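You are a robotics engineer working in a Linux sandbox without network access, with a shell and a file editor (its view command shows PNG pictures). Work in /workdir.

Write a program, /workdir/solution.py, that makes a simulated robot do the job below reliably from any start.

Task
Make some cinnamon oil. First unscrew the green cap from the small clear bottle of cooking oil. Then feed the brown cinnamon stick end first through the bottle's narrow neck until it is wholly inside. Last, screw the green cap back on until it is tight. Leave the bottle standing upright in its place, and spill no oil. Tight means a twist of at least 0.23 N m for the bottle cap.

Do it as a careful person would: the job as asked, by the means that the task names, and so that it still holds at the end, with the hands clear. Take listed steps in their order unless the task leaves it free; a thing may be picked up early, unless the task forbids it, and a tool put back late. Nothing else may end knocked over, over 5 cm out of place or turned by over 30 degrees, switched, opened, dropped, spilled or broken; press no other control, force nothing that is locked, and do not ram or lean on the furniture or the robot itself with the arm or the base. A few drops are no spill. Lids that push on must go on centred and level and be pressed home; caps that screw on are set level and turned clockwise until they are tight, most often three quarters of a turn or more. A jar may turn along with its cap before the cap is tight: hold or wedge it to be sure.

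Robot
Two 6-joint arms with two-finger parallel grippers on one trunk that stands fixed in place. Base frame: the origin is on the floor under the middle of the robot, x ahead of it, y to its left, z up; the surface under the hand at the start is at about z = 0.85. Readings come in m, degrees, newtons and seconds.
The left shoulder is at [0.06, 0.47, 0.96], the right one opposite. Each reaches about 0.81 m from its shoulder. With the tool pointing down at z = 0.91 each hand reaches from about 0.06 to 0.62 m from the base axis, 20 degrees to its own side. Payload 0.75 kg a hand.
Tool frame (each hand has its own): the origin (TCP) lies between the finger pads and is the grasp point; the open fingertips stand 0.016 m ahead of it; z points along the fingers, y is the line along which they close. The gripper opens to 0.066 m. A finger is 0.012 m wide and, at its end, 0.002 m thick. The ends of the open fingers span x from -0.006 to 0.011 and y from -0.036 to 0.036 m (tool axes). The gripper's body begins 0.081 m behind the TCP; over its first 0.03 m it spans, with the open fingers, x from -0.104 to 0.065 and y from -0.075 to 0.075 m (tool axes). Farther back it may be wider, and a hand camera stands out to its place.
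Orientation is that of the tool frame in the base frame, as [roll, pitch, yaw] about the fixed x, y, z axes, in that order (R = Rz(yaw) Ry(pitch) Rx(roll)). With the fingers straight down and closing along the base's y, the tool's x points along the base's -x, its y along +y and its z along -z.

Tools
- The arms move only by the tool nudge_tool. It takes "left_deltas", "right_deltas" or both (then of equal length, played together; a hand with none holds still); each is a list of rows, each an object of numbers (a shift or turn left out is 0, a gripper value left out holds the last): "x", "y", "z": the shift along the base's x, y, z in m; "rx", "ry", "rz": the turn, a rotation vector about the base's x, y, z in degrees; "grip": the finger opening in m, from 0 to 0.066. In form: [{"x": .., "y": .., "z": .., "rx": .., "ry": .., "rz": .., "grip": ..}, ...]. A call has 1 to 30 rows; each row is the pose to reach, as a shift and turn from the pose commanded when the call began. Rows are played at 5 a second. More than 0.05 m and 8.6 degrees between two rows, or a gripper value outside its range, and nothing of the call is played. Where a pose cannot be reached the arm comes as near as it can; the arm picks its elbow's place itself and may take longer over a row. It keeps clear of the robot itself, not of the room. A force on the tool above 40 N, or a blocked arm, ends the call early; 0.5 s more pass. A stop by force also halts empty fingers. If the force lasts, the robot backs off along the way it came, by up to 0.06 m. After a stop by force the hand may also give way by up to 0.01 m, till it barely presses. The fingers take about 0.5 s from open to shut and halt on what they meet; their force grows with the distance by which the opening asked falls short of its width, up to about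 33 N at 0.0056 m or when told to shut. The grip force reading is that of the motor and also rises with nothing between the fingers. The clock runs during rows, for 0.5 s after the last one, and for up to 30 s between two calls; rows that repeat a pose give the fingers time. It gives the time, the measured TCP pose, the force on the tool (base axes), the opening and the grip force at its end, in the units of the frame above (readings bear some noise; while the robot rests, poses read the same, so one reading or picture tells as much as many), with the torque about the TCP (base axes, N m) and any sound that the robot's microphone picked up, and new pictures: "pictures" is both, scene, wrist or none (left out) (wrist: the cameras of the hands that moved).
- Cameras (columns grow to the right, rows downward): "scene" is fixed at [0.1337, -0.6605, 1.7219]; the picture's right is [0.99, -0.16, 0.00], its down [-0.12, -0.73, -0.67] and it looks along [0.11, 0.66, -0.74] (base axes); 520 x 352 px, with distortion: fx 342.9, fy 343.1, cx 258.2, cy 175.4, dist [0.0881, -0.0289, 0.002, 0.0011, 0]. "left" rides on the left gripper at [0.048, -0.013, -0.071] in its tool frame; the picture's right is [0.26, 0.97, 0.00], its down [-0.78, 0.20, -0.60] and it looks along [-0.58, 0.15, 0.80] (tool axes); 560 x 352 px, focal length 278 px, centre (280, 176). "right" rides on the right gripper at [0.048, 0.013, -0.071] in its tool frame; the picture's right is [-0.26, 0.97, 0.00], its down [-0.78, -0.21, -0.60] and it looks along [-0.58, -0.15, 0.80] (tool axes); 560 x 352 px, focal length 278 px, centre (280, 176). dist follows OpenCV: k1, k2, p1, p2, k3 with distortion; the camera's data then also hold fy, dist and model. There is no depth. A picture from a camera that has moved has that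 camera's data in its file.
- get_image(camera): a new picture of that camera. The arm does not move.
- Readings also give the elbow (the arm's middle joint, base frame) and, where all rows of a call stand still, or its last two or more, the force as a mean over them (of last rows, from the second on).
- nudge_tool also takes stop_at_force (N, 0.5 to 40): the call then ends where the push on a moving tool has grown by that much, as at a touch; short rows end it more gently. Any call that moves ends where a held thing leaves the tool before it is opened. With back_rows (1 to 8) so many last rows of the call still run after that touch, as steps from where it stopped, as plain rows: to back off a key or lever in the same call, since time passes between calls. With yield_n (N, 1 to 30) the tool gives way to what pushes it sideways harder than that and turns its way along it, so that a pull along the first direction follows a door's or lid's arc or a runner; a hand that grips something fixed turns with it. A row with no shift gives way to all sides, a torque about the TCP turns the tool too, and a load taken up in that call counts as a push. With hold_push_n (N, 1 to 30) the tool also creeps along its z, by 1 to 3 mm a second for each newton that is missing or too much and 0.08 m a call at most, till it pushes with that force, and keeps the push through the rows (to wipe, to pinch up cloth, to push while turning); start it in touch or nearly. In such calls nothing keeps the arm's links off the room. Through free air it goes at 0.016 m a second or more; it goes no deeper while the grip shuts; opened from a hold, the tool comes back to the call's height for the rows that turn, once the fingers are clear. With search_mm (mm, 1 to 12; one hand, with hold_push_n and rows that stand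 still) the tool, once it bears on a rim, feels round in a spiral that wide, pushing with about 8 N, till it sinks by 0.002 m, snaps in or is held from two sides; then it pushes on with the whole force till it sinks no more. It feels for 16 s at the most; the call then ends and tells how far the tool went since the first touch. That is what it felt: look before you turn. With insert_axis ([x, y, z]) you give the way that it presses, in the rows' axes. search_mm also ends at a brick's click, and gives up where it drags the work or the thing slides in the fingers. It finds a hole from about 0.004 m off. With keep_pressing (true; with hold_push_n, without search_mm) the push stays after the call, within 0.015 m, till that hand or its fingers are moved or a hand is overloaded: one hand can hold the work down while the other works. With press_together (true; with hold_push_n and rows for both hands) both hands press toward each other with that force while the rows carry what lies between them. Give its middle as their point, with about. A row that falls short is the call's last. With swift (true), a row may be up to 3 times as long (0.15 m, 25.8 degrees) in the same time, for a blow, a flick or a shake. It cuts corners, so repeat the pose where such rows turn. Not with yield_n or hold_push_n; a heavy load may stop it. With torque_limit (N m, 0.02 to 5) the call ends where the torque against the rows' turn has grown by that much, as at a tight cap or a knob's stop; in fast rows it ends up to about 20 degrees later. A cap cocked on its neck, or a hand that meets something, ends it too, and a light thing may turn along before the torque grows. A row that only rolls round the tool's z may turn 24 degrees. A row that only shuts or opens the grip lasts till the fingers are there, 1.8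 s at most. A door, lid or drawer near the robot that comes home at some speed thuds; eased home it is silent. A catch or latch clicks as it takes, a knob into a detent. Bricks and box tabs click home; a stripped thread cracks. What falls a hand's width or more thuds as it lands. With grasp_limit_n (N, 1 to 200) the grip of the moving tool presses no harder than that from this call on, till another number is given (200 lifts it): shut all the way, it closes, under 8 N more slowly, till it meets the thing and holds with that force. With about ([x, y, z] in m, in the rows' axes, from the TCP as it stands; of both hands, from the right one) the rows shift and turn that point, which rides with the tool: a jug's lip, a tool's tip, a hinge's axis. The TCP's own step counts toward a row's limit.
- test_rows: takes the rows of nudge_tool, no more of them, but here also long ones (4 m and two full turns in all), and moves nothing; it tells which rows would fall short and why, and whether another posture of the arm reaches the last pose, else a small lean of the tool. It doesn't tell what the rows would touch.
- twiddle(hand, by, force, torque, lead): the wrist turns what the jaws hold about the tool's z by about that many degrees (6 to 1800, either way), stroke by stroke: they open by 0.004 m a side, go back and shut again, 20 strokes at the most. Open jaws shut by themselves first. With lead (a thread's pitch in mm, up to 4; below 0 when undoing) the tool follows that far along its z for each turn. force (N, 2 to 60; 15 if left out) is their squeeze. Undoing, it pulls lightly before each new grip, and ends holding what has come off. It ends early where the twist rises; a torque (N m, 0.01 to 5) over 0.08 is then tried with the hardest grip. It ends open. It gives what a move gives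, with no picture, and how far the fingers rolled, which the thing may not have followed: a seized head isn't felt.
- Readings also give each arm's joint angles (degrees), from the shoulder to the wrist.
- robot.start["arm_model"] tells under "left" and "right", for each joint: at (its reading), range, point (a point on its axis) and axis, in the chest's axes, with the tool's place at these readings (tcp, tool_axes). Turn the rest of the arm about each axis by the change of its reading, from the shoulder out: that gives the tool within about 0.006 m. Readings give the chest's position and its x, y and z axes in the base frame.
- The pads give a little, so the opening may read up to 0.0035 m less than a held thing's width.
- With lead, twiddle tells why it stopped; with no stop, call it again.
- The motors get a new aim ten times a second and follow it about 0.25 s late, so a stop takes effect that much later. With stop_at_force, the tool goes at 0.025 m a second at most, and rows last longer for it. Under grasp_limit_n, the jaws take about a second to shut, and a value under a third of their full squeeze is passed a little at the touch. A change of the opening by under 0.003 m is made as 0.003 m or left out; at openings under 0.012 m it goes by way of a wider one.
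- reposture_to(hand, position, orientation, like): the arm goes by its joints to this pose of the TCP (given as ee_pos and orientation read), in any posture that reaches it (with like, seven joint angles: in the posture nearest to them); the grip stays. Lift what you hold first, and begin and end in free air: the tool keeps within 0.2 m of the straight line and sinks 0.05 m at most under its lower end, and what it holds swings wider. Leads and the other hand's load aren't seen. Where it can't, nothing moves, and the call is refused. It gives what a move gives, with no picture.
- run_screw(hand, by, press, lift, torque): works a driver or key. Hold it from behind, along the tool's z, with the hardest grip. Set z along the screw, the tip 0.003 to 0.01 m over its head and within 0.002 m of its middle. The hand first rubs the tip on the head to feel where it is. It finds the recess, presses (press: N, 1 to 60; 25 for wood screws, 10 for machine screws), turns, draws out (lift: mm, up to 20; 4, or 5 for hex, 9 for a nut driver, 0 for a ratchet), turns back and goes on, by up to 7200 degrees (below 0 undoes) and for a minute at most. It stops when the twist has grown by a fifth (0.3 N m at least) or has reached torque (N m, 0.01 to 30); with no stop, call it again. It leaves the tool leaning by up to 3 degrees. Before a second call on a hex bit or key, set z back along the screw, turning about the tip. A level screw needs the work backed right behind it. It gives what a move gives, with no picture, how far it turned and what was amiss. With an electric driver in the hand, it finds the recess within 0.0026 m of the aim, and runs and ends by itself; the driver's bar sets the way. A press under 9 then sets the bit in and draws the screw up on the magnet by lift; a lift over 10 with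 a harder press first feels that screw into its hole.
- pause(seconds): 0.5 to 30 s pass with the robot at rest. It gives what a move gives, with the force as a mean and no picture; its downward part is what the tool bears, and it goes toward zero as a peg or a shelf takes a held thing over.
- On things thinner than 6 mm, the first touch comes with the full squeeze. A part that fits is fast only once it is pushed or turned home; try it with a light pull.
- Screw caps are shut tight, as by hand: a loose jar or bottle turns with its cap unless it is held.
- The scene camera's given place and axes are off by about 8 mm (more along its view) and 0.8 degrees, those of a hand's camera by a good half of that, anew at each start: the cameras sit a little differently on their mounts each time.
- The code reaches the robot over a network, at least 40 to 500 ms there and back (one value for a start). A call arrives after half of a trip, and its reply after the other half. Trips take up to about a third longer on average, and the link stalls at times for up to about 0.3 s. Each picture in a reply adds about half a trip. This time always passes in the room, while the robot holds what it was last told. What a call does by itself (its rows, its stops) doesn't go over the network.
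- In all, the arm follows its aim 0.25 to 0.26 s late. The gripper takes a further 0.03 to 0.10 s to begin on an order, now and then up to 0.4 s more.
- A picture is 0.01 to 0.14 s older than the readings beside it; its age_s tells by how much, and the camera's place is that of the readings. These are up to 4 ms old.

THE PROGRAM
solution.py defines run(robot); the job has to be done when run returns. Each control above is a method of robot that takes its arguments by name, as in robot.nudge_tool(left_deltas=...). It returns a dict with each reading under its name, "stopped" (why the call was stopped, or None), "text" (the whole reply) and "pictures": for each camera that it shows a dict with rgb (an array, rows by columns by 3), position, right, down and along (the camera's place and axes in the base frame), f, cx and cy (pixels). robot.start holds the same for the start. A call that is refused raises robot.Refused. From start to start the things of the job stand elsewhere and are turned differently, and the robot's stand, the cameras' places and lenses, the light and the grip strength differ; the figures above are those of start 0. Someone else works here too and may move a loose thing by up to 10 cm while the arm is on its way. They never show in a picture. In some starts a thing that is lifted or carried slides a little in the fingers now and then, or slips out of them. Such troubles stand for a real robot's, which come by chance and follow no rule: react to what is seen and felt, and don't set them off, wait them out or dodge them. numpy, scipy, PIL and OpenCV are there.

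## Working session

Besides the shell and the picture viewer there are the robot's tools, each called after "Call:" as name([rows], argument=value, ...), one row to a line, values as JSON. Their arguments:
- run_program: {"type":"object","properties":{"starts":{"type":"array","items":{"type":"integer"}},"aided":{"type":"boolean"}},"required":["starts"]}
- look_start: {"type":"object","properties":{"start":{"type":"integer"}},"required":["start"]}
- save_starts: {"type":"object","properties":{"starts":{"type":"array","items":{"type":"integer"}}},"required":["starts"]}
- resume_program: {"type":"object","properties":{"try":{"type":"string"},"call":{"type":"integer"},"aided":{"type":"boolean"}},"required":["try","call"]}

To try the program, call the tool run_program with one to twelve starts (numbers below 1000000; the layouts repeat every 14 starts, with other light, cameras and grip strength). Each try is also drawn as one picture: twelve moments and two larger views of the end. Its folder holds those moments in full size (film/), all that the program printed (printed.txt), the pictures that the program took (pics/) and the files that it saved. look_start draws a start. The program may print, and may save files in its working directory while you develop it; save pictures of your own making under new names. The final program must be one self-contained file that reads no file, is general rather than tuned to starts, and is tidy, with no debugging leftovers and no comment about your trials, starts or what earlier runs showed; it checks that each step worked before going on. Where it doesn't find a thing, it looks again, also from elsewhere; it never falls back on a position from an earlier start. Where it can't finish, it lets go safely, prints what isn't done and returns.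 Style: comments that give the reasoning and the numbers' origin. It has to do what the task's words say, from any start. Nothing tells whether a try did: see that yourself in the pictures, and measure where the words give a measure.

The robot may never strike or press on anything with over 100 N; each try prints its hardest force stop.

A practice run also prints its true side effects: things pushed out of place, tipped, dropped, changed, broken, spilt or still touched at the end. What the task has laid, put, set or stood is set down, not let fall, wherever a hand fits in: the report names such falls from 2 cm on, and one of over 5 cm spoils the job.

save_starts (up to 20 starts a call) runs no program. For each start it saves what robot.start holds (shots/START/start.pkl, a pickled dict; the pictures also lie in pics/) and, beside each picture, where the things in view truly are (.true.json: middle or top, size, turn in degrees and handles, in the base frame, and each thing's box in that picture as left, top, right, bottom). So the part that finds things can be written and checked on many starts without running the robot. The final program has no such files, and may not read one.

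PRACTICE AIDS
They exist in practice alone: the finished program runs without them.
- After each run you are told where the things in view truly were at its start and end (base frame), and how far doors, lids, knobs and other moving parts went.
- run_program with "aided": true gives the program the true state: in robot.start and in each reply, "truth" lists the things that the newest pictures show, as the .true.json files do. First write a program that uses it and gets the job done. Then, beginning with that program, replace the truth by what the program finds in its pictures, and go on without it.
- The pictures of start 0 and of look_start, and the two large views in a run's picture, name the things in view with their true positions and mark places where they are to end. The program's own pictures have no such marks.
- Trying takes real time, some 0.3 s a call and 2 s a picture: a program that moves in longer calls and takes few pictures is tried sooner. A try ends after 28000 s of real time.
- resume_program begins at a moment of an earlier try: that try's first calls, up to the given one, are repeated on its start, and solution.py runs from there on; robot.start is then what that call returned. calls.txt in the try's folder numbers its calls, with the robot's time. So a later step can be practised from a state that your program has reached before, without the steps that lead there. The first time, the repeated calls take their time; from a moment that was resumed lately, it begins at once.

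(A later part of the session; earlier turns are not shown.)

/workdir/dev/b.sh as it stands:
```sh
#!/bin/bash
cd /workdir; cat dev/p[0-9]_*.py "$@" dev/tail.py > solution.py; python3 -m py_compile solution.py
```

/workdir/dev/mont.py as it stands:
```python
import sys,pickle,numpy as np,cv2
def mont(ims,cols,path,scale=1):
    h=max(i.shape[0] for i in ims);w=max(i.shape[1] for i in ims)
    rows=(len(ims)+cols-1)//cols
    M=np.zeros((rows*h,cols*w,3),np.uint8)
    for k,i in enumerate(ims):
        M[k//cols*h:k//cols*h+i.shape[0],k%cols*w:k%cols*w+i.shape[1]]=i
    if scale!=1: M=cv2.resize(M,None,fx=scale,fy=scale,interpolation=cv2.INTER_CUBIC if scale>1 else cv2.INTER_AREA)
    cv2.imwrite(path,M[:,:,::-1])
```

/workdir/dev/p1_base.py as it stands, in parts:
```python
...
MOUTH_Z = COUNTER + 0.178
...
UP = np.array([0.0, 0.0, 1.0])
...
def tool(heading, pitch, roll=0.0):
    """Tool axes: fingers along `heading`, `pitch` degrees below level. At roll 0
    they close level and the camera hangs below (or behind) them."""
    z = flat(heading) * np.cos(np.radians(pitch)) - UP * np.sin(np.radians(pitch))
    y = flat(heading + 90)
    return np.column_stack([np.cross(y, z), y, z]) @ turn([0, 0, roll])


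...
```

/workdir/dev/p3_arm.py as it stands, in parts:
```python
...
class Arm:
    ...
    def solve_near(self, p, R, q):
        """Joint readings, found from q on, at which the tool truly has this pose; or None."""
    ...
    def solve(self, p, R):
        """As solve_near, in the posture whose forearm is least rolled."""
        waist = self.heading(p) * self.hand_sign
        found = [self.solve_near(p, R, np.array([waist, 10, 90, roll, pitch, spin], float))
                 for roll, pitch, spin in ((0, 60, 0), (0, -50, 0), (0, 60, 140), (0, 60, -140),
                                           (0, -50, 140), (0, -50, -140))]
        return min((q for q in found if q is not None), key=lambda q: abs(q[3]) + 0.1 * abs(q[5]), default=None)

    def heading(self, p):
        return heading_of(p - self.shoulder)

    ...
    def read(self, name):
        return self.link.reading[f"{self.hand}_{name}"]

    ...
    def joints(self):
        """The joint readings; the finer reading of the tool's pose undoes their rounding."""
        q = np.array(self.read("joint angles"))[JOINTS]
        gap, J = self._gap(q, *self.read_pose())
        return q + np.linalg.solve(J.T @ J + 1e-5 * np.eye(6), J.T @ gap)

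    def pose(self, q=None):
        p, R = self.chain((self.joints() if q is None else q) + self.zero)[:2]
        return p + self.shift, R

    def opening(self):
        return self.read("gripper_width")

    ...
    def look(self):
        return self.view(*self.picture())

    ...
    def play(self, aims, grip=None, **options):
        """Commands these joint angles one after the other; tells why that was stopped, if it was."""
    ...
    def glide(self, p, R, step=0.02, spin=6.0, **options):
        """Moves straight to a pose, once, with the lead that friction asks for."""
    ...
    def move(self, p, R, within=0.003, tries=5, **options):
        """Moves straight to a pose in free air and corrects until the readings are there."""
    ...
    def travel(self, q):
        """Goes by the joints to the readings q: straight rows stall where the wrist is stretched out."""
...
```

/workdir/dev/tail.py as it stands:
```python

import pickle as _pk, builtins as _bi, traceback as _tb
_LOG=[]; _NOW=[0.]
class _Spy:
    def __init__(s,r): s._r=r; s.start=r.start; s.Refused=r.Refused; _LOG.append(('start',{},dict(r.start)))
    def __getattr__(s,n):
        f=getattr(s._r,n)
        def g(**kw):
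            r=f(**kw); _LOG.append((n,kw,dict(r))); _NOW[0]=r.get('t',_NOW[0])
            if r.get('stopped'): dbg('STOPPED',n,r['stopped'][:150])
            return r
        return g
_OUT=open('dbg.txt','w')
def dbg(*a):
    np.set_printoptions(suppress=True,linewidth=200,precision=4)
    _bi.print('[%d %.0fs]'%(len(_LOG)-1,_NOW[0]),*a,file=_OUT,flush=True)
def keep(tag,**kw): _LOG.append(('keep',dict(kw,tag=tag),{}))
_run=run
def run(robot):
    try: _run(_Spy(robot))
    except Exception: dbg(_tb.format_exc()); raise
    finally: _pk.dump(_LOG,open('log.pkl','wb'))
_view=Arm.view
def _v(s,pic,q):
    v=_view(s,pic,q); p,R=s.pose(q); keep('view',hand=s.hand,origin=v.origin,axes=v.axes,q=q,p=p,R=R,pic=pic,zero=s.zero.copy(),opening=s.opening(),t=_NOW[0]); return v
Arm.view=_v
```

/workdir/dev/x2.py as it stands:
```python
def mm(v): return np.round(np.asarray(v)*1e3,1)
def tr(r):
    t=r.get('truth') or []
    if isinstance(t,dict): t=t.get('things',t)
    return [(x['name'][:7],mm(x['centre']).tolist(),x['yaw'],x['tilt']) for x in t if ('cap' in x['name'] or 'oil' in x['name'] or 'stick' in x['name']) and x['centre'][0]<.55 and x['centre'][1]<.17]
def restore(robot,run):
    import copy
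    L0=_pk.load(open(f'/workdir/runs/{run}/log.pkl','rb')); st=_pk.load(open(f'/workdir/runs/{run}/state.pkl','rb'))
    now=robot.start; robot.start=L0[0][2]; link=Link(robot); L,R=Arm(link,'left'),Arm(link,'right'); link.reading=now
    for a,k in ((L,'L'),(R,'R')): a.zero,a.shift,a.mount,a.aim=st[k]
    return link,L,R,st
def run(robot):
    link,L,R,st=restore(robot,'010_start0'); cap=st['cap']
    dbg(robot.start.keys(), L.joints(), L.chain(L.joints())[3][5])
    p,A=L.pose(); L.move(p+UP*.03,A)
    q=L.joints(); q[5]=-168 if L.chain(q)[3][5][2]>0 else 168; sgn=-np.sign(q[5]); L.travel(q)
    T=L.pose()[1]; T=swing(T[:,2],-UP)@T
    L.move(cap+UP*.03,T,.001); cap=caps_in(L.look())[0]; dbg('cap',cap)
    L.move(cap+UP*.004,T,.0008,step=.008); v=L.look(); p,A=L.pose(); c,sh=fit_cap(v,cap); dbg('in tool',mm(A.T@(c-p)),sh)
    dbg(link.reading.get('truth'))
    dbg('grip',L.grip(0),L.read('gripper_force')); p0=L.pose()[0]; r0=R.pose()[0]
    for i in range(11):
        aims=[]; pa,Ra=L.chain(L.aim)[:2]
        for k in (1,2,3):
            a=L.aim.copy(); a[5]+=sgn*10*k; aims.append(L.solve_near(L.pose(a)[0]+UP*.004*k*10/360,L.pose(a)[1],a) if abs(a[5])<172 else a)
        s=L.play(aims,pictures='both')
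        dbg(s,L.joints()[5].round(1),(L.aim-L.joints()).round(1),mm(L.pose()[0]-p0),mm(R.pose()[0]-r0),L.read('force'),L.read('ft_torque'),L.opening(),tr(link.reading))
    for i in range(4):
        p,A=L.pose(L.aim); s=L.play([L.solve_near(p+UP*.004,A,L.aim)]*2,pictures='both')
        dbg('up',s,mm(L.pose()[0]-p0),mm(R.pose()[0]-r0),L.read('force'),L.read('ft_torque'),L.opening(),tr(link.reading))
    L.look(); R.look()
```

```bash
cd /workdir; cut -c1-420 runs/011_start0/dbg.txt | head -90; python3 dev/off.py 011_start0
```

```text
[0 0s] dict_keys(['stopped', 'text', 't', 'left_ee_pos', 'left_orientation', 'left_force', 'left_ft_torque', 'left_gripper_width', 'left_gripper_force', 'left_joint angles', 'left_elbow', 'right_ee_pos', 'right_orientation', 'right_force', 'right_ft_torque', 'right_gripper_width', 'right_gripper_force', 'right_joint angles', 'right_elbow', 'chest position', 'chest axes', 'truth', 'pictures', 'arm_model']) [53.1074 16
[9 107s] cap [0.332  0.1183 1.0248]
[16 114s] in tool [-1.1 -0.1  5.5] 0.8292682926829267
[16 114s] [{'name': 'cooking oil bottle', 'centre': [0.328, 0.121, 0.939], 'size': [0.054, 0.054, 0.178], 'yaw': -155.0, 'tilt': 0, 'foot_top_z': [0.85, 1.028]}, {'name': 'cinnamon stick', 'centre': [0.459, -0.028, 0.856], 'size': [0.085, 0.014, 0.011], 'yaw': 14.0, 'tilt': 0, 'foot_top_z': [0.85, 0.861]}, {'name': 'bottle cap', 'centre': [0.328, 0.121, 1.023], 'size': [0.032, 0.032, 0.016], 'yaw': -155.0, 'tilt': 0,
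[17 116s] grip 0.03 33.2
[18 117s] None -138.9 [ 0.  -1.9 -0.6  0.3 -0.2  0.8] [1.  1.2 0.1] [ 0.2 -0.1 -0. ] [1.6, -2.0, 0.4] [0.12, -0.09, -0.1] 0.03 [('cooking', [328.0, 121.0, 939.0], -155.0, 0), ('cinnamo', [459.0, -28.0, 856.0], 14.0, 0), ('bottle ', [328.0, 121.0, 1024.0], -126.0, 0)]
[19 119s] None -109.1 [ 0.2 -1.8 -0.6  0.3 -0.4  1. ] [1.4 2.8 0.5] [ 0.5 -0.3  0.1] [0.1, 0.4, 0.0] [0.19, -0.06, -0.07] 0.03 [('cooking', [328.0, 121.0, 939.0], -155.0, 0), ('cinnamo', [459.0, -28.0, 856.0], 14.0, 0), ('bottle ', [329.0, 121.0, 1024.0], -96.0, 0)]
[20 120s] None -78.9 [ 0.3 -1.8 -0.7  0.3 -0.4  0.8] [1.7 3.5 0.9] [ 2.  -1.  -0.1] [-3.0, 3.4, 0.4] [0.24, -0.01, -0.1] 0.03 [('cooking', [330.0, 121.0, 939.0], -155.0, 0), ('cinnamo', [459.0, -28.0, 856.0], 14.0, 0), ('bottle ', [330.0, 120.0, 1025.0], -66.0, 0)]
[21 122s] None -48.8 [ 0.3 -1.7 -0.7  0.2 -0.5  0.7] [1.3 3.4 1.2] [ 3.4 -1.7 -0.1] [-4.2, 8.4, -1.5] [0.07, 0.0, -0.04] 0.03 [('cooking', [331.0, 120.0, 939.0], -155.0, 0), ('cinnamo', [459.0, -28.0, 856.0], 14.0, 0), ('bottle ', [331.0, 119.0, 1025.0], -36.0, 0)]
[22 124s] None -18.5 [ 0.2 -1.6 -0.8  0.1 -0.4  0.4] [0.3 2.9 1.7] [ 4.  -1.7  0.2] [1.4, -0.2, -0.8] [0.29, 0.43, -0.04] 0.03 [('cooking', [332.0, 120.0, 939.0], -155.0, 1), ('cinnamo', [459.0, -28.0, 856.0], 14.0, 0), ('bottle ', [332.0, 119.0, 1025.0], -5.0, 0)]
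[23 125s] None 11.5 [-0.  -1.7 -0.8  0.1 -0.3  0.4] [-0.8  1.7  1.8] [ 4.2 -1.6  0.3] [0.6, -1.3, -1.8] [0.57, 0.19, -0.04] 0.03 [('cooking', [332.0, 120.0, 939.0], -155.0, 1), ('cinnamo', [459.0, -28.0, 856.0], 14.0, 0), ('bottle ', [333.0, 119.0, 1026.0], 24.0, 1)]
[24 127s] None 41.3 [-0.1 -1.6 -0.8  0.1 -0.3  0.6] [-1.3  1.2  2.5] [ 4.1 -1.6  0.3] [-4.3, 5.4, -9.6] [0.3, -0.12, -0.03] 0.03 [('cooking', [332.0, 120.0, 939.0], -155.0, 1), ('cinnamo', [459.0, -28.0, 856.0], 14.0, 0), ('bottle ', [333.0, 120.0, 1026.0], 54.0, 1)]
[25 128s] None 71.3 [-0.2 -1.6 -0.8  0.1 -0.1  0.6] [-1.9  0.1  2.6] [ 3.7 -1.3  0.2] [-2.2, 0.9, -6.6] [0.54, 0.04, -0.02] 0.03 [('cooking', [331.0, 120.0, 939.0], -155.0, 1), ('cinnamo', [459.0, -28.0, 856.0], 14.0, 0), ('bottle ', [332.0, 121.0, 1026.0], 84.0, 1)]
[26 130s] None 101.4 [-0.2 -1.6 -0.9 -0.1  0.   0.5] [-2.  -0.3  3. ] [ 3.1 -1.1  0.1] [-2.0, 1.8, -7.8] [0.15, -0.08, -0.06] 0.03 [('cooking', [331.0, 121.0, 939.0], -155.0, 1), ('cinnamo', [459.0, -28.0, 856.0], 14.0, 0), ('bottle ', [331.0, 122.0, 1027.0], 114.0, 1)]
[27 132s] None 131.4 [-0.2 -1.6 -0.6 -0.   0.   0.5] [-0.9 -0.8  5.2] [ 3.  -1.1  0. ] [-0.8, 0.7, -5.0] [-0.15, 0.01, -0.02] 0.03 [('cooking', [331.0, 121.0, 939.0], -155.0, 1), ('cinnamo', [459.0, -28.0, 856.0], 14.0, 0), ('bottle ', [330.0, 122.0, 1029.0], 144.0, 2)]
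[28 133s] None 161.4 [-0.1 -1.5 -0.6  0.1  0.1  0.5] [-0.1 -0.3  5.5] [ 2.9 -1.   0.1] [0.3, -0.8, -3.6] [-0.05, 0.03, 0.0] 0.03 [('cooking', [331.0, 121.0, 939.0], -155.0, 1), ('cinnamo', [459.0, -28.0, 856.0], 14.0, 0), ('bottle ', [329.0, 122.0, 1029.0], 174.0, 2)]
[29 134s] up None [ 0.1 -0.5  9.2] [ 2.9 -1.  -0. ] [-4.9, 5.3, -7.4] [-0.34, -0.26, -0.02] 0.03 [('cooking', [331.0, 121.0, 939.0], -155.0, 1), ('cinnamo', [459.0, -28.0, 856.0], 14.0, 0), ('bottle ', [329.0, 122.0, 1033.0], 175.0, 2)]
[30 136s] up None [ 0.  -0.1 12.6] [ 2.9 -1.  -0. ] [-3.5, 3.9, -8.7] [-0.29, -0.24, 0.02] 0.03 [('cooking', [331.0, 121.0, 939.0], -155.0, 1), ('cinnamo', [459.0, -28.0, 856.0], 14.0, 0), ('bottle ', [329.0, 123.0, 1036.0], 175.0, 2)]
[31 137s] up None [ 0.1 -0.2 18.4] [ 3.  -0.9 -0. ] [-4.5, 5.1, -7.4] [-0.35, -0.21, -0.01] 0.03 [('cooking', [331.0, 121.0, 939.0], -155.0, 1), ('cinnamo', [459.0, -28.0, 856.0], 14.0, 0), ('bottle ', [329.0, 122.0, 1042.0], 175.0, 2)]
[32 138s] up None [ 0.3 -0.3 23.4] [ 3.  -0.9 -0. ] [-5.2, 7.9, -8.0] [-0.36, -0.28, 0.01] 0.03 [('cooking', [331.0, 121.0, 939.0], -155.0, 1), ('cinnamo', [459.0, -28.0, 856.0], 14.0, 0), ('bottle ', [330.0, 122.0, 1047.0], 175.0, 2)]
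-1l 8l 15l 18l 19l 20l 21l 22l 23l 24l 25l 26l 27l 28l 29l 30l 31l 32l 33l 35r
```

```bash
cd /workdir; python3 dev/off.py 011_start0 "[8,15,18,28,33,35]" 2 1.4; ls runs/011_start0/film runs/011_start0/pics | head -70
```

```text
runs/011_start0/film:
00_0s.png
01_16s.png
02_37s.png
03_61s.png
04_78s.png
05_95s.png
06_113s.png
07_120s.png
08_125s.png
09_131s.png
10_136s.png
11_141s.png

runs/011_start0/pics:
082_left.json
082_left.png
092_left.json
092_left.png
100_left.json
100_left.png
102_left.json
102_left.png
102_scene.json
102_scene.png
103_left.json
103_left.png
103_scene.json
103_scene.png
104_left.json
104_left.png
104_scene.json
104_scene.png
105_left.json
105_left.png
105_scene.json
105_scene.png
106_left.json
106_left.png
106_scene.json
106_scene.png
107_left.json
107_left.png
107_scene.json
107_scene.png
108_left.json
108_left.png
108_scene.json
108_scene.png
109_left.json
109_left.png
109_scene.json
109_scene.png
110_left.json
110_left.png
110_scene.json
110_scene.png
111_left.json
111_left.png
111_scene.json
111_scene.png
112_left.json
112_left.png
112_scene.json
112_scene.png
113_left.json
113_left.png
113_scene.json
113_scene.png
114_left.json
```

View /workdir/dev/m.png

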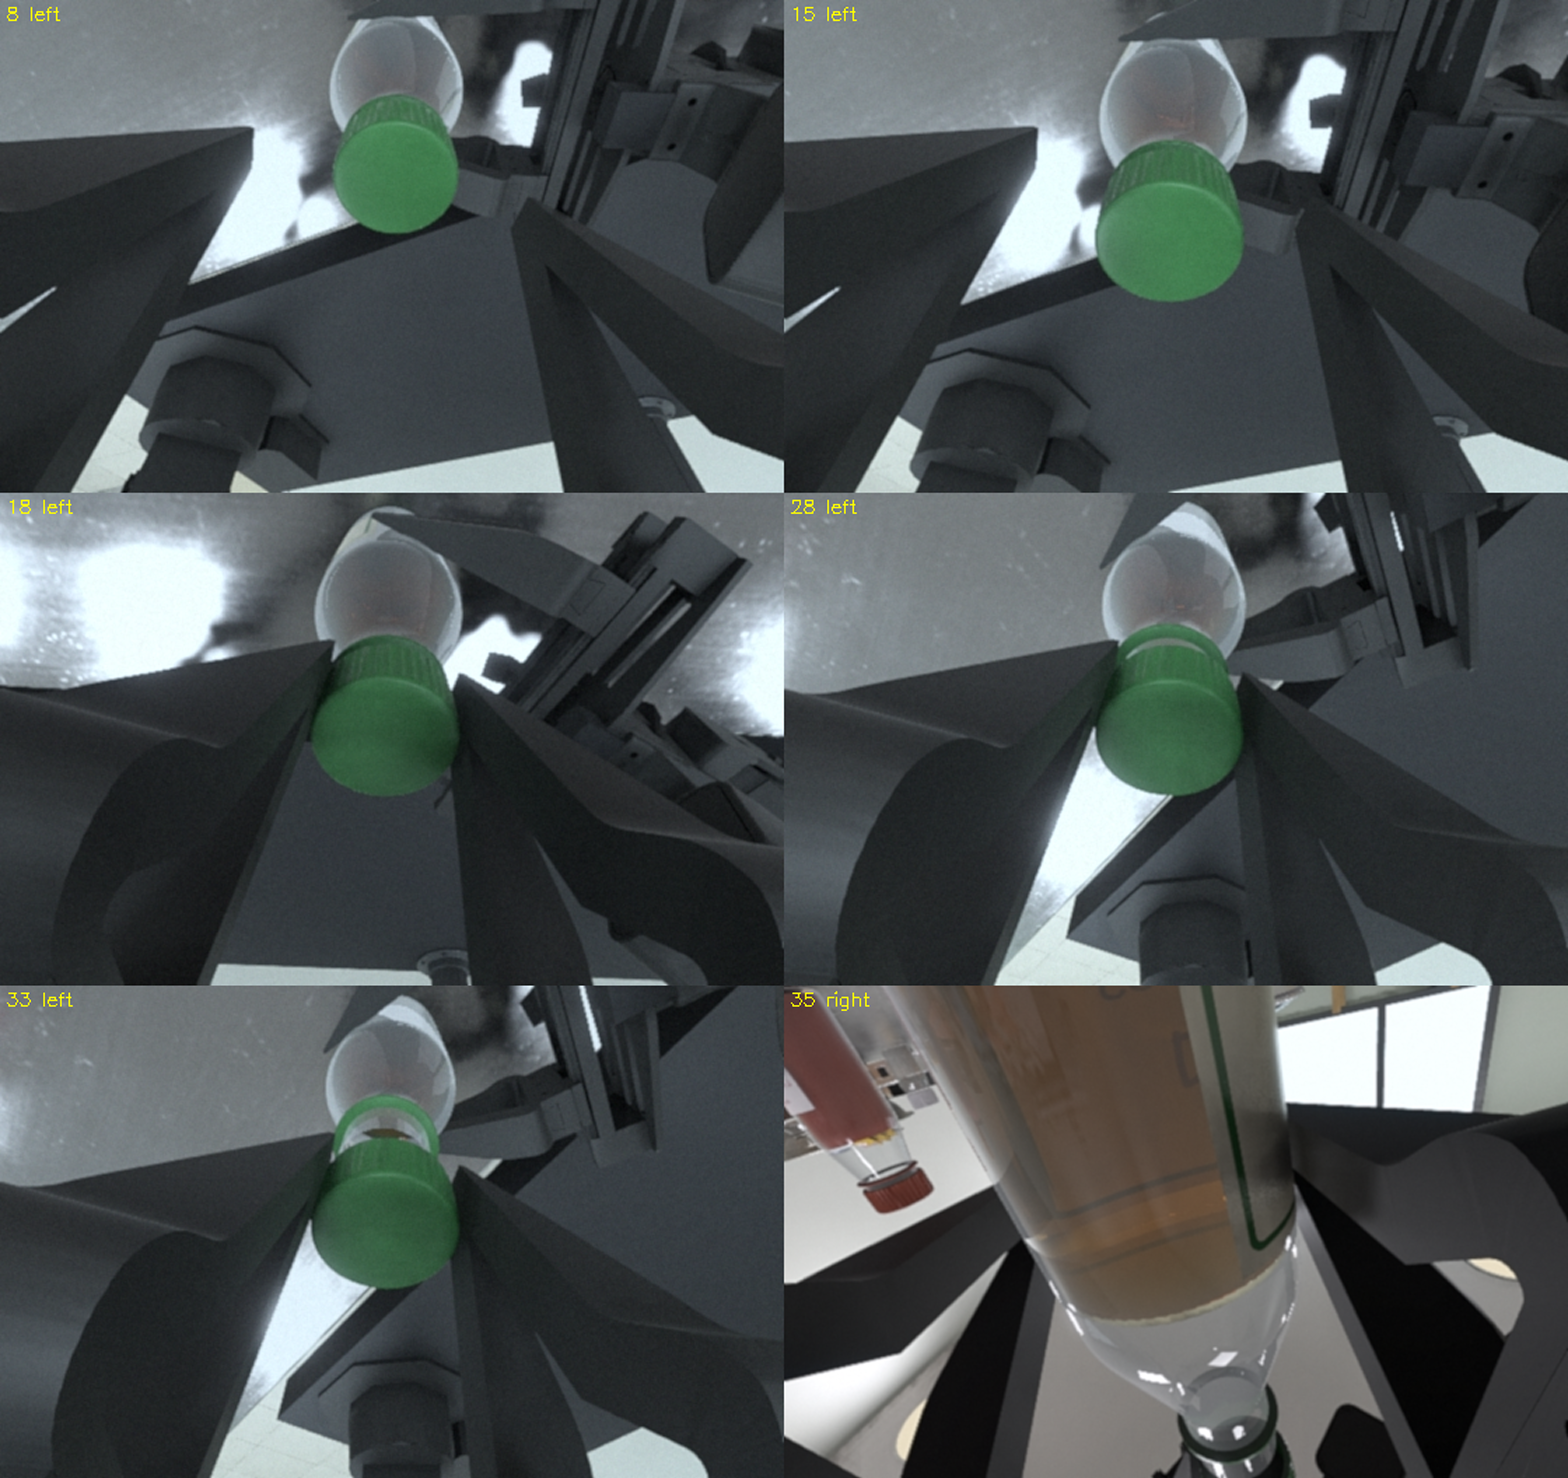

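```bash
cd /workdir; tail -2 runs/011_start0/calls.txt; python3 - <<'E'
s=open('dev/x2.py').read()
a=s.index('def run(')
s=s[:a]+'''def run(robot):
    link,L,R,st=restore(robot,'010_start0'); cap=st['cap']
    L.aim=L.joints()+np.array([-.1,-1.9,-.7,.1,.1,.1])
    p,A=L.pose(); base=p-UP*.0234
    for h in (.035,.05,.07):
        L.move(base+UP*h,A,.0015); L.look(); dbg(h,tr(link.reading))
    qtop=L.joints(); m=np.array([.331,.121,MOUTH_Z])
    for pitch,d in ((70,.07),(55,.08),(30,.08)):
        T=tool(L.heading(m),pitch); L.travel(L.solve(m+UP*.0-d*T[:,2]+(UP*.02 if pitch>60 else 0),T)); L.look(); dbg(pitch,tr(link.reading))
    T=tool(L.heading(m),70); L.travel(L.solve(m+UP*.03-.07*T[:,2],T))
    L.travel(qtop); L.move(base+UP*.03,A,.001); L.look(); dbg(tr(link.reading))
    p0=base; r0=R.pose()[0]
    for h in (.02,.012,.008,.004,.001):
        L.glide(base+UP*h,A,step=.005); L.look(); dbg(h,(L.aim-L.joints()).round(1),mm(L.pose()[0]-p0),mm(R.pose()[0]-r0),L.read('force'),tr(link.reading))
    for i in range(14):
        aims=[]
        for k in (1,2,3):
            a=L.aim.copy(); a[5]-=8*k; a[5]=max(a[5],-172); aims.append(L.solve_near(L.pose(a)[0]-UP*.0044*k*8/360,L.pose(a)[1],a))
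        s=L.play(aims,pictures='wrist')
        dbg(s,L.joints()[5].round(1),(L.aim-L.joints()).round(1),mm(L.pose()[0]-p0),mm(R.pose()[0]-r0),L.read('force'),L.read('ft_torque'),R.read('ft_torque'),L.opening(),tr(link.reading)[::2])
        if abs(L.read('ft_torque')[2])>.45: break
    dbg(link.reading['text'])
'''
open('dev/x3.py','w').write(s)
E
dev/b.sh dev/x3.py
```

```text
97 139.7 s nudge_tool
98 140.7 s nudge_tool
```

Call:
resume_program(try="011_start0", call=98, aided=true)

```text
start 0: the program ran to its end; ended at 208 s after 51 calls; force stops 0; side effects: oil is still touched; oil/cap is still touched; picture: runs/012_start0/film.png
truly, at the start (base frame, m): cooking oil bottle middle [0.305, 0.061, 0.939], turned -155.0 degrees; cinnamon stick middle [0.459, -0.028, 0.856], turned 14.0 degrees; saucepan lid middle [0.5, 0.717, 0.965], turned 90.0 degrees; teaspoon middle [0.54, -0.54, 0.857], turned 90.0 degrees; dahlia middle [0.66, 0.388, 0.952], turned -1.0 degrees; bottle cap middle [0.305, 0.061, 1.023], turned -155.0 degrees; bud vase middle [0.633, 0.4, 0.917], turned 0.0 degrees; saucepan middle [0.5, 0.8, 0.899], turned 90.0 degrees; bottle cap middle [0.569, 0.18, 0.961], turned 0.0 degrees
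truly, at the end (base frame, m): cooking oil bottle middle [0.331, 0.12, 0.939], turned -155.0 degrees; cinnamon stick middle [0.459, -0.028, 0.856], turned 14.0 degrees; bottle cap middle [0.329, 0.119, 1.024], turned -87.0 degrees; bottle cap middle [0.569, 0.18, 0.961], turned 0.0 degrees; chilli sauce bottle middle [0.569, 0.18, 0.908], turned 0.0 degrees; ceramic pot middle [0.703, -0.015, 0.902], turned 80.0 degrees; bud vase middle [0.633, 0.4, 0.917], turned 0.0 degrees; dahlia middle [0.66, 0.388, 0.952], turned -1.0 degrees
```

```bash
cd /workdir; cut -c1-330 runs/012_start0/dbg.txt | sed "s/('cinnamo', \[459.0, -28.0, 856.0\], 14.0, 0), //" | head -60; python3 dev/off.py 012_start0
```

```text
[7 148s] 0.035 [('cooking', [330.0, 121.0, 939.0], -155.0, 1), ('bottle ', [330.0, 123.0, 1060.0], 175.0, 2)]
[14 154s] 0.05 [('cooking', [330.0, 121.0, 939.0], -155.0, 1), ('bottle ', [332.0, 123.0, 1070.0], 175.0, 1)]
[20 160s] 0.07 [('cooking', [330.0, 121.0, 939.0], -155.0, 1), ('bottle ', [328.0, 123.0, 1094.0], 175.0, 2)]
[23 164s] 70 [('cooking', [330.0, 121.0, 939.0], -155.0, 1), ('bottle ', [317.0, 137.0, 1106.0], 14.0, 19)]
[26 166s] 55 [('cooking', [330.0, 121.0, 939.0], -155.0, 1), ('bottle ', [304.0, 155.0, 1090.0], 18.0, 34)]
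[29 169s] 30 [('cooking', [330.0, 121.0, 939.0], -155.0, 1), ('cinnamo', [459.0, -28.0, 856.0], 14.0, 0)]
[37 180s] [('cooking', [330.0, 121.0, 939.0], -155.0, 1), ('bottle ', [329.0, 122.0, 1053.0], 175.0, 2)]
[40 183s] 0.02 [ 0.1 -1.7  0.1 -0.3 -0.3  0.4] [ 0.5 -0.3 20.2] [-0.1  0.1 -0. ] [8.6, -10.1, 5.8] [('cooking', [330.0, 121.0, 939.0], -155.0, 1), ('bottle ', [330.0, 122.0, 1044.0], 175.0, 2)]
[43 185s] 0.012 [ 0.1 -1.8  0.1 -0.3 -0.3  0.4] [ 0.2 -0.1 11.1] [-0.1  0.1 -0. ] [9.3, -12.0, 5.8] [('cooking', [330.0, 121.0, 939.0], -155.0, 1), ('bottle ', [330.0, 122.0, 1035.0], 175.0, 2)]
[46 187s] 0.008 [ 0.1 -1.9  0.3 -0.3 -0.4  0.2] [ 0.5 -0.4  8.5] [-0.1  0.1 -0. ] [6.8, -9.8, 4.6] [('cooking', [330.0, 121.0, 939.0], -155.0, 1), ('bottle ', [330.0, 122.0, 1032.0], 175.0, 2)]
[49 189s] 0.004 [ 0.  -1.9  0.1 -0.3 -0.4 -0.3] [-0.9  0.1  2.9] [-0.7  0.2 -0. ] [10.8, -14.6, 6.2] [('cooking', [329.0, 121.0, 939.0], -155.0, 1), ('bottle ', [329.0, 122.0, 1027.0], 175.0, 1)]
[52 192s] 0.001 [-0.2 -1.6 -0.  -0.3 -0.2 -0.2] [-0.6 -0.3  2.8] [-0.4  0.1 -0. ] [5.7, -10.3, 5.4] [('cooking', [329.0, 121.0, 939.0], -155.0, 1), ('bottle ', [329.0, 122.0, 1027.0], 175.0, 1)]
[53 193s] None 138.3 [-0.3 -1.5 -0.1 -0.5 -0.2 -0.7] [-2.1 -1.2  2.4] [-0.1 -0.1 -0.1] [7.7, -14.2, 8.6] [0.26, 0.7, 0.08] [0.07, -0.2, -0.02] 0.0297 [('cooking', [330.0, 121.0, 939.0], -155.0, 0), ('bottle ', [329.0, 122.0, 1026.0], 151.0, 1)]
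[54 194s] None 114.2 [-0.3 -1.5 -0.2 -0.6 -0.3 -0.6] [-2.8 -0.9  2.2] [ 0.3 -0.3 -0.1] [6.9, -14.6, 9.2] [0.53, 0.77, 0.11] [0.13, -0.17, -0.08] 0.0297 [('cooking', [330.0, 121.0, 939.0], -155.0, 0), ('bottle ', [330.0, 121.0, 1026.0], 127.0, 1)]
[55 196s] None 90.2 [-0.3 -1.5 -0.2 -0.6 -0.4 -0.6] [-3.  -0.5  1.8] [ 1.3 -0.7  0.1] [5.4, -12.3, 8.2] [0.55, 0.87, 0.15] [0.17, -0.24, 0.01] 0.0297 [('cooking', [331.0, 120.0, 939.0], -155.0, 0), ('bottle ', [331.0, 121.0, 1026.0], 103.0, 1)]
[56 198s] None 66.2 [-0.3 -1.4 -0.2 -0.6 -0.5 -0.6] [-2.5  0.2  1.7] [ 2.1 -0.9 -0.2] [1.1, -4.4, 2.7] [-0.04, 0.26, 0.08] [-0.08, -0.01, 0.07] 0.0297 [('cooking', [332.0, 120.0, 939.0], -155.0, 0), ('bottle ', [333.0, 120.0, 1026.0], 79.0, 0)]
[57 199s] None 42.4 [-0.2 -1.4 -0.2 -0.4 -0.5 -0.8] [-1.7  0.9  1.6] [ 2.6 -1.2 -0.1] [-0.2, -1.9, 0.5] [0.03, 0.43, 0.07] [0.11, 0.02, 0.01] 0.0297 [('cooking', [333.0, 120.0, 939.0], -155.0, 1), ('bottle ', [333.0, 119.0, 1025.0], 55.0, 1)]
[58 200s] None 18.1 [-0.1 -1.4 -0.2 -0.4 -0.6 -0.5] [-1.4  1.3  1.3] [ 3.  -1.3  0.1] [-1.7, -0.6, -0.3] [-0.21, 0.46, 0.11] [-0.18, 0.15, -0.06] 0.0297 [('cooking', [333.0, 119.0, 939.0], -155.0, 1), ('bottle ', [333.0, 118.0, 1025.0], 31.0, 1)]
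[59 202s] None -6.0 [-0.  -1.4 -0.1 -0.5 -0.6 -0.4] [-0.9  1.6  1.2] [ 3.  -1.4  0.3] [3.0, -6.4, 5.0] [0.33, 0.69, 0.09] [-0.1, 0.1, -0.14] 0.0297 [('cooking', [333.0, 119.0, 939.0], -155.0, 1), ('bottle ', [332.0, 117.0, 1025.0], 7.0, 2)]
[60 203s] None -29.8 [ 0.  -1.4 -0.1 -0.5 -0.6 -0.6] [-0.5  1.9  1.1] [ 2.8 -1.2  0.4] [2.4, -4.1, 2.8] [-0.17, 0.69, 0.11] [-0.13, -0.03, -0.13] 0.0297 [('cooking', [332.0, 119.0, 940.0], -155.0, 2), ('bottle ', [331.0, 117.0, 1025.0], -17.0, 2)]
[61 205s] None -53.7 [ 0.1 -1.4 -0.1 -0.3 -0.6 -0.6] [-0.2  2.5  0.8] [ 2.2 -1.   0.4] [4.1, -6.0, 5.5] [0.28, 0.99, 0.11] [-0.15, -0.15, -0.16] 0.0297 [('cooking', [332.0, 120.0, 940.0], -155.0, 2), ('bottle ', [330.0, 117.0, 1025.0], -41.0, 2)]
[62 206s] None -78.3 [ 0.1 -1.4 -0.1 -0.4 -0.7 -0.1] [-0.   2.6  0.6] [ 1.4 -0.6  0.7] [6.4, -10.1, 6.8] [0.83, 0.83, 0.13] [-0.07, -0.37, -0.18] 0.0297 [('cooking', [331.0, 120.0, 940.0], -155.0, 2), ('bottle ', [328.0, 118.0, 1024.0], -65.0, 2)]
[63 208s] None -100.3 [ 0.1 -1.4 -0.2 -0.1 -0.2 -2.1] [1.1 2.2 0.1] [ 1.4 -0.6  0.4] [7.9, -11.1, 9.2] [0.57, 0.72, 0.46] [-0.16, -0.39, -0.36] 0.0297 [('cooking', [331.0, 120.0, 939.0], -155.0, 2), ('bottle ', [329.0, 119.0, 1024.0], -87.0, 2)]
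[63 208s] t: 207.7
left_ee_pos: [0.3365, 0.1238, 1.0296]
left_orientation: [-180.0, -3.5, 26.8]
left_force: [7.9, -11.1, 9.2]
left_ft_torque: [0.57, 0.72, 0.46]
left_gripper_width: 0.0297
left_gripper_force: 32.4
left_joint angles: [52.9, 16.2, 0.0, 74.3, -3.5, 88.9, -100.3]
left_elbow: [0.145, 0.3581, 1.2309]
right_ee_pos: [0.339, 0.1152, 0.9451]
right_orientation: [118.0, 84.9, -179.0]
right_force: [2.3, 0.7, 7.3]
right_ft_torque: [-0.16, -0.39, -0.36]
right_gripper_width: 0.0492
right_gripper_force: 33.2
right_joint angles: [65.2, 37.9, 0.0, 95.6, 3.2, -41.1, 2.1]
right_elbow: [0.157, -0.2599, 1.1598]
left joints allow a turn about the tool's z of: [70.0, -270.0]
chest position: [0.0001, -0.0, 0.9599]
chest axes: [[1.0, 0.0, 0.0001], [0.0, 1.0, 0.0], [-0.0001, 0.0, 1.0]]
-2r 6l 13l 19l 22l 25l 28l 36l 39l 42l 45l 48l 51l 53l 54l 55l 56l 57l 58l 59l 60l 61l 62l 63l
```

```bash
cd /workdir; tail -3 runs/012_start0/calls.txt; python3 - <<'E'
s=open('dev/x2.py').read()
a=s.index('def run(')
s=s[:a]+'''def run(robot):
    link,L,R,st=restore(robot,'010_start0'); cap=st['cap']
    L.aim=L.joints()+np.array([0.1,-1.4,-0.1,-0.4,-0.7,-0.1])
    def step(d,n):
        for i in range(n):
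            a=L.aim.copy(); a[5]+=d; s=L.play([a]*3,pictures='wrist')
            dbg(s,L.joints()[5].round(2),(L.aim-L.joints())[5].round(2),L.read('ft_torque')[2],R.read('ft_torque')[2],L.opening(),tr(link.reading)[::2],[l for l in link.reading['text'].split('\\n') if 'sound' in l or 'hear' in l])
    step(-4,3); step(-1.5,10); step(1.0,14); step(-3,5); step(-2,16)
'''
open('dev/x3.py','w').write(s)
E
dev/b.sh dev/x3.py
```

```text
147 204.8 s nudge_tool
148 206.3 s nudge_tool
149 207.7 s nudge_tool
```

Call:
resume_program(try="012_start0", call=148, aided=true)

```text
start 0: the program ran to its end; ended at 277 s after 48 calls; force stops 0; side effects: oil is still touched; oil/cap is still touched; picture: runs/013_start0/film.png
truly, at the start (base frame, m): cooking oil bottle middle [0.305, 0.061, 0.939], turned -155.0 degrees; cinnamon stick middle [0.459, -0.028, 0.856], turned 14.0 degrees; saucepan lid middle [0.5, 0.717, 0.965], turned 90.0 degrees; teaspoon middle [0.54, -0.54, 0.857], turned 90.0 degrees; dahlia middle [0.66, 0.388, 0.952], turned -1.0 degrees; bottle cap middle [0.305, 0.061, 1.023], turned -155.0 degrees; bud vase middle [0.633, 0.4, 0.917], turned 0.0 degrees; saucepan middle [0.5, 0.8, 0.899], turned 90.0 degrees; bottle cap middle [0.569, 0.18, 0.961], turned 0.0 degrees
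truly, at the end (base frame, m): cooking oil bottle middle [0.326, 0.123, 0.939], turned -154.0 degrees; cinnamon stick middle [0.459, -0.028, 0.856], turned 14.0 degrees; bottle cap middle [0.324, 0.123, 1.024], turned -95.0 degrees; bottle cap middle [0.569, 0.18, 0.961], turned 0.0 degrees; chilli sauce bottle middle [0.569, 0.18, 0.908], turned 0.0 degrees; ceramic pot middle [0.703, -0.015, 0.902], turned 80.0 degrees; bud vase middle [0.633, 0.4, 0.917], turned 0.0 degrees; dahlia middle [0.66, 0.388, 0.952], turned -1.0 degrees
```

```bash
cd /workdir; cut -c1-330 runs/013_start0/dbg.txt | sed "s/('cinnamo', \[459.0, -28.0, 856.0\], 14.0, 0), //; s/\.0,/,/g; s/'cooking', //; s/'bottle ', //" | head -60; python3 dev/off.py 012_start0 "[6,13,19,22,25,28]" 2 1.4
```

```text
[1 208s] None -82.01 -0.36 0.15 -0.14 0.0297 [([331, 120, 940.0], -155, 2), ([328, 118, 1024.0], -69, 2)] []
[2 209s] None -85.71 -0.66 0.21 -0.15 0.0297 [([331, 120, 940.0], -155, 2), ([328, 119, 1024.0], -73, 2)] []
[3 211s] None -89.42 -0.95 0.32 -0.19 0.0297 [([331, 120, 940.0], -155, 2), ([328, 119, 1024.0], -76, 2)] []
[4 212s] None -90.87 -1.0 0.28 -0.22 0.0297 [([331, 120, 940.0], -155, 2), ([328, 119, 1024.0], -78, 2)] []
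[5 214s] None -92.26 -1.11 0.35 -0.2 0.0297 [([331, 120, 939.0], -155, 2), ([328, 119, 1024.0], -79, 2)] []
[6 215s] None -93.42 -1.45 0.33 -0.23 0.0297 [([331, 120, 939.0], -155, 2), ([328, 119, 1024.0], -80, 2)] []
[7 216s] None -95.0 -1.36 0.41 -0.28 0.0297 [([330, 120, 939.0], -155, 2), ([328, 120, 1024.0], -82, 2)] []
[8 218s] None -96.51 -1.36 0.42 -0.33 0.0297 [([330, 120, 939.0], -155, 1), ([328, 120, 1024.0], -83, 2)] []
[9 219s] None -97.86 -1.51 0.45 -0.35 0.0297 [([331, 120, 939.0], -155, 1), ([329, 120, 1024.0], -85, 2)] []
[10 221s] None -99.1 -1.77 0.47 -0.34 0.0297 [([331, 120, 939.0], -155, 1), ([329, 120, 1024.0], -86, 1)] []
[11 222s] None -100.79 -1.58 0.49 -0.33 0.0297 [([331, 120, 939.0], -155, 1), ([329, 120, 1024.0], -87, 1)] []
[12 224s] None -101.99 -1.88 0.47 -0.38 0.0297 [([331, 120, 939.0], -155, 1), ([329, 120, 1024.0], -89, 1)] []
[13 225s] None -103.59 -1.78 0.49 -0.41 0.0297 [([330, 120, 939.0], -155, 1), ([329, 120, 1024.0], -90, 1)] []
[14 227s] None -103.6 -0.77 0.32 -0.27 0.0297 [([331, 120, 939.0], -155, 1), ([329, 120, 1024.0], -90, 1)] []
[15 228s] None -103.48 0.11 0.05 -0.14 0.0297 [([331, 120, 939.0], -155, 1), ([329, 120, 1024.0], -90, 1)] []
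[16 230s] None -103.33 0.96 -0.08 0.03 0.0297 [([331, 120, 939.0], -155, 1), ([329, 120, 1024.0], -90, 1)] []
[17 231s] None -103.08 1.71 -0.31 0.22 0.0297 [([331, 120, 939.0], -155, 1), ([329, 120, 1024.0], -89, 1)] []
[18 232s] None -102.11 1.74 -0.44 0.28 0.0297 [([330, 120, 939.0], -155, 1), ([329, 120, 1024.0], -89, 1)] []
[19 234s] None -101.26 1.89 -0.49 0.32 0.0297 [([330, 120, 939.0], -155, 1), ([329, 120, 1024.0], -88, 1)] []
[20 235s] None -100.19 1.82 -0.39 0.39 0.0297 [([330, 120, 939.0], -155, 1), ([329, 120, 1024.0], -87, 1)] []
[21 237s] None -99.3 1.93 -0.46 0.35 0.0297 [([329, 121, 939.0], -155, 1), ([329, 121, 1024.0], -86, 1)] []
[22 238s] None -98.09 1.72 -0.38 0.31 0.0297 [([329, 121, 939.0], -155, 1), ([329, 121, 1024.0], -85, 1)] []
[23 240s] None -97.09 1.72 -0.35 0.36 0.0297 [([330, 121, 939.0], -155, 0), ([329, 121, 1024.0], -84, 1)] []
[24 241s] None -95.79 1.42 -0.35 0.28 0.0297 [([330, 121, 939.0], -155, 0), ([329, 121, 1024.0], -83, 1)] []
[25 243s] None -95.08 1.71 -0.38 0.35 0.0297 [([330, 121, 939.0], -155, 0), ([329, 121, 1024.0], -82, 0)] []
[26 244s] None -93.66 1.29 -0.34 0.29 0.0297 [([330, 121, 939.0], -155, 0), ([329, 121, 1024.0], -81, 0)] []
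[27 246s] None -92.6 1.23 -0.32 0.26 0.0297 [([330, 121, 939.0], -155, 0), ([329, 121, 1024.0], -80, 0)] []
[28 247s] None -93.26 -1.11 0.3 -0.21 0.0297 [([330, 121, 939.0], -155, 0), ([329, 121, 1024.0], -80, 0)] []
[29 248s] None -95.9 -1.47 0.38 -0.26 0.0297 [([330, 121, 939.0], -155, 0), ([329, 121, 1024.0], -83, 0)] []
[30 250s] None -99.01 -1.36 0.4 -0.38 0.0297 [([330, 121, 939.0], -155, 0), ([329, 121, 1024.0], -86, 0)] []
[31 251s] None -101.61 -1.76 0.55 -0.36 0.0297 [([330, 121, 939.0], -155, 0), ([329, 121, 1024.0], -88, 0)] []
[32 253s] None -104.26 -2.11 0.5 -0.32 0.0297 [([329, 121, 939.0], -155, 0), ([329, 121, 1024.0], -91, 0)] []
[33 254s] None -106.36 -2.01 0.46 -0.39 0.0297 [([329, 121, 939.0], -155, 0), ([329, 121, 1024.0], -93, 0)] []
[34 256s] None -108.41 -1.96 0.47 -0.41 0.0297 [([329, 121, 939.0], -155, 0), ([329, 121, 1024.0], -95, 0)] []
[35 257s] None -110.29 -2.08 0.5 -0.42 0.0297 [([329, 121, 939.0], -155, 0), ([329, 121, 1024.0], -96, 0)] []
[36 258s] None -112.43 -1.94 0.53 -0.45 0.0294 [([329, 121, 939.0], -155, 0), ([329, 121, 1024.0], -96, 0)] []
[37 260s] None -114.03 -2.34 0.61 -0.49 0.0294 [([329, 121, 939.0], -155, 0), ([329, 121, 1024.0], -96, 0)] []
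[38 261s] None -116.1 -2.27 0.64 -0.52 0.0294 [([329, 121, 939.0], -155, 0), ([328, 121, 1024.0], -96, 1)] []
[39 263s] None -118.02 -2.35 0.69 -0.53 0.029 [([329, 121, 939.0], -155, 1), ([328, 121, 1024.0], -96, 1)] []
[40 264s] None -121.02 -1.35 0.37 -0.29 0.029 [([328, 121, 939.0], -155, 1), ([327, 122, 1024.0], -96, 1)] []
[41 266s] None -121.77 -2.6 0.66 -0.57 0.029 [([328, 121, 939.0], -155, 1), ([327, 122, 1024.0], -96, 1)] []
[42 267s] None -124.68 -1.69 0.54 -0.42 0.0284 [([328, 122, 939.0], -155, 1), ([327, 122, 1024.0], -96, 1)] []
[43 269s] None -127.23 -1.14 0.27 -0.32 0.0281 [([328, 122, 939.0], -155, 1), ([326, 122, 1024.0], -95, 1)] []
[44 271s] None -129.11 -1.26 0.25 -0.27 0.0274 [([327, 122, 939.0], -155, 1), ([326, 122, 1024.0], -95, 1)] []
[45 272s] None -130.51 -1.86 0.52 -0.42 0.0274 [([327, 122, 939.0], -155, 1), ([326, 122, 1024.0], -95, 1)] []
[46 274s] None -133.22 -1.15 0.32 -0.32 0.0267 [([327, 122, 939.0], -154, 1), ([325, 123, 1024.0], -95, 1)] []
[47 275s] None -134.58 -1.79 0.49 -0.52 0.0267 [([326, 123, 939.0], -154, 1), ([324, 123, 1024.0], -95, 1)] []
[48 276s] None -135.53 -2.84 0.78 -0.63 0.0267 [([326, 123, 939.0], -154, 1), ([324, 123, 1024.0], -95, 1)] []
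```

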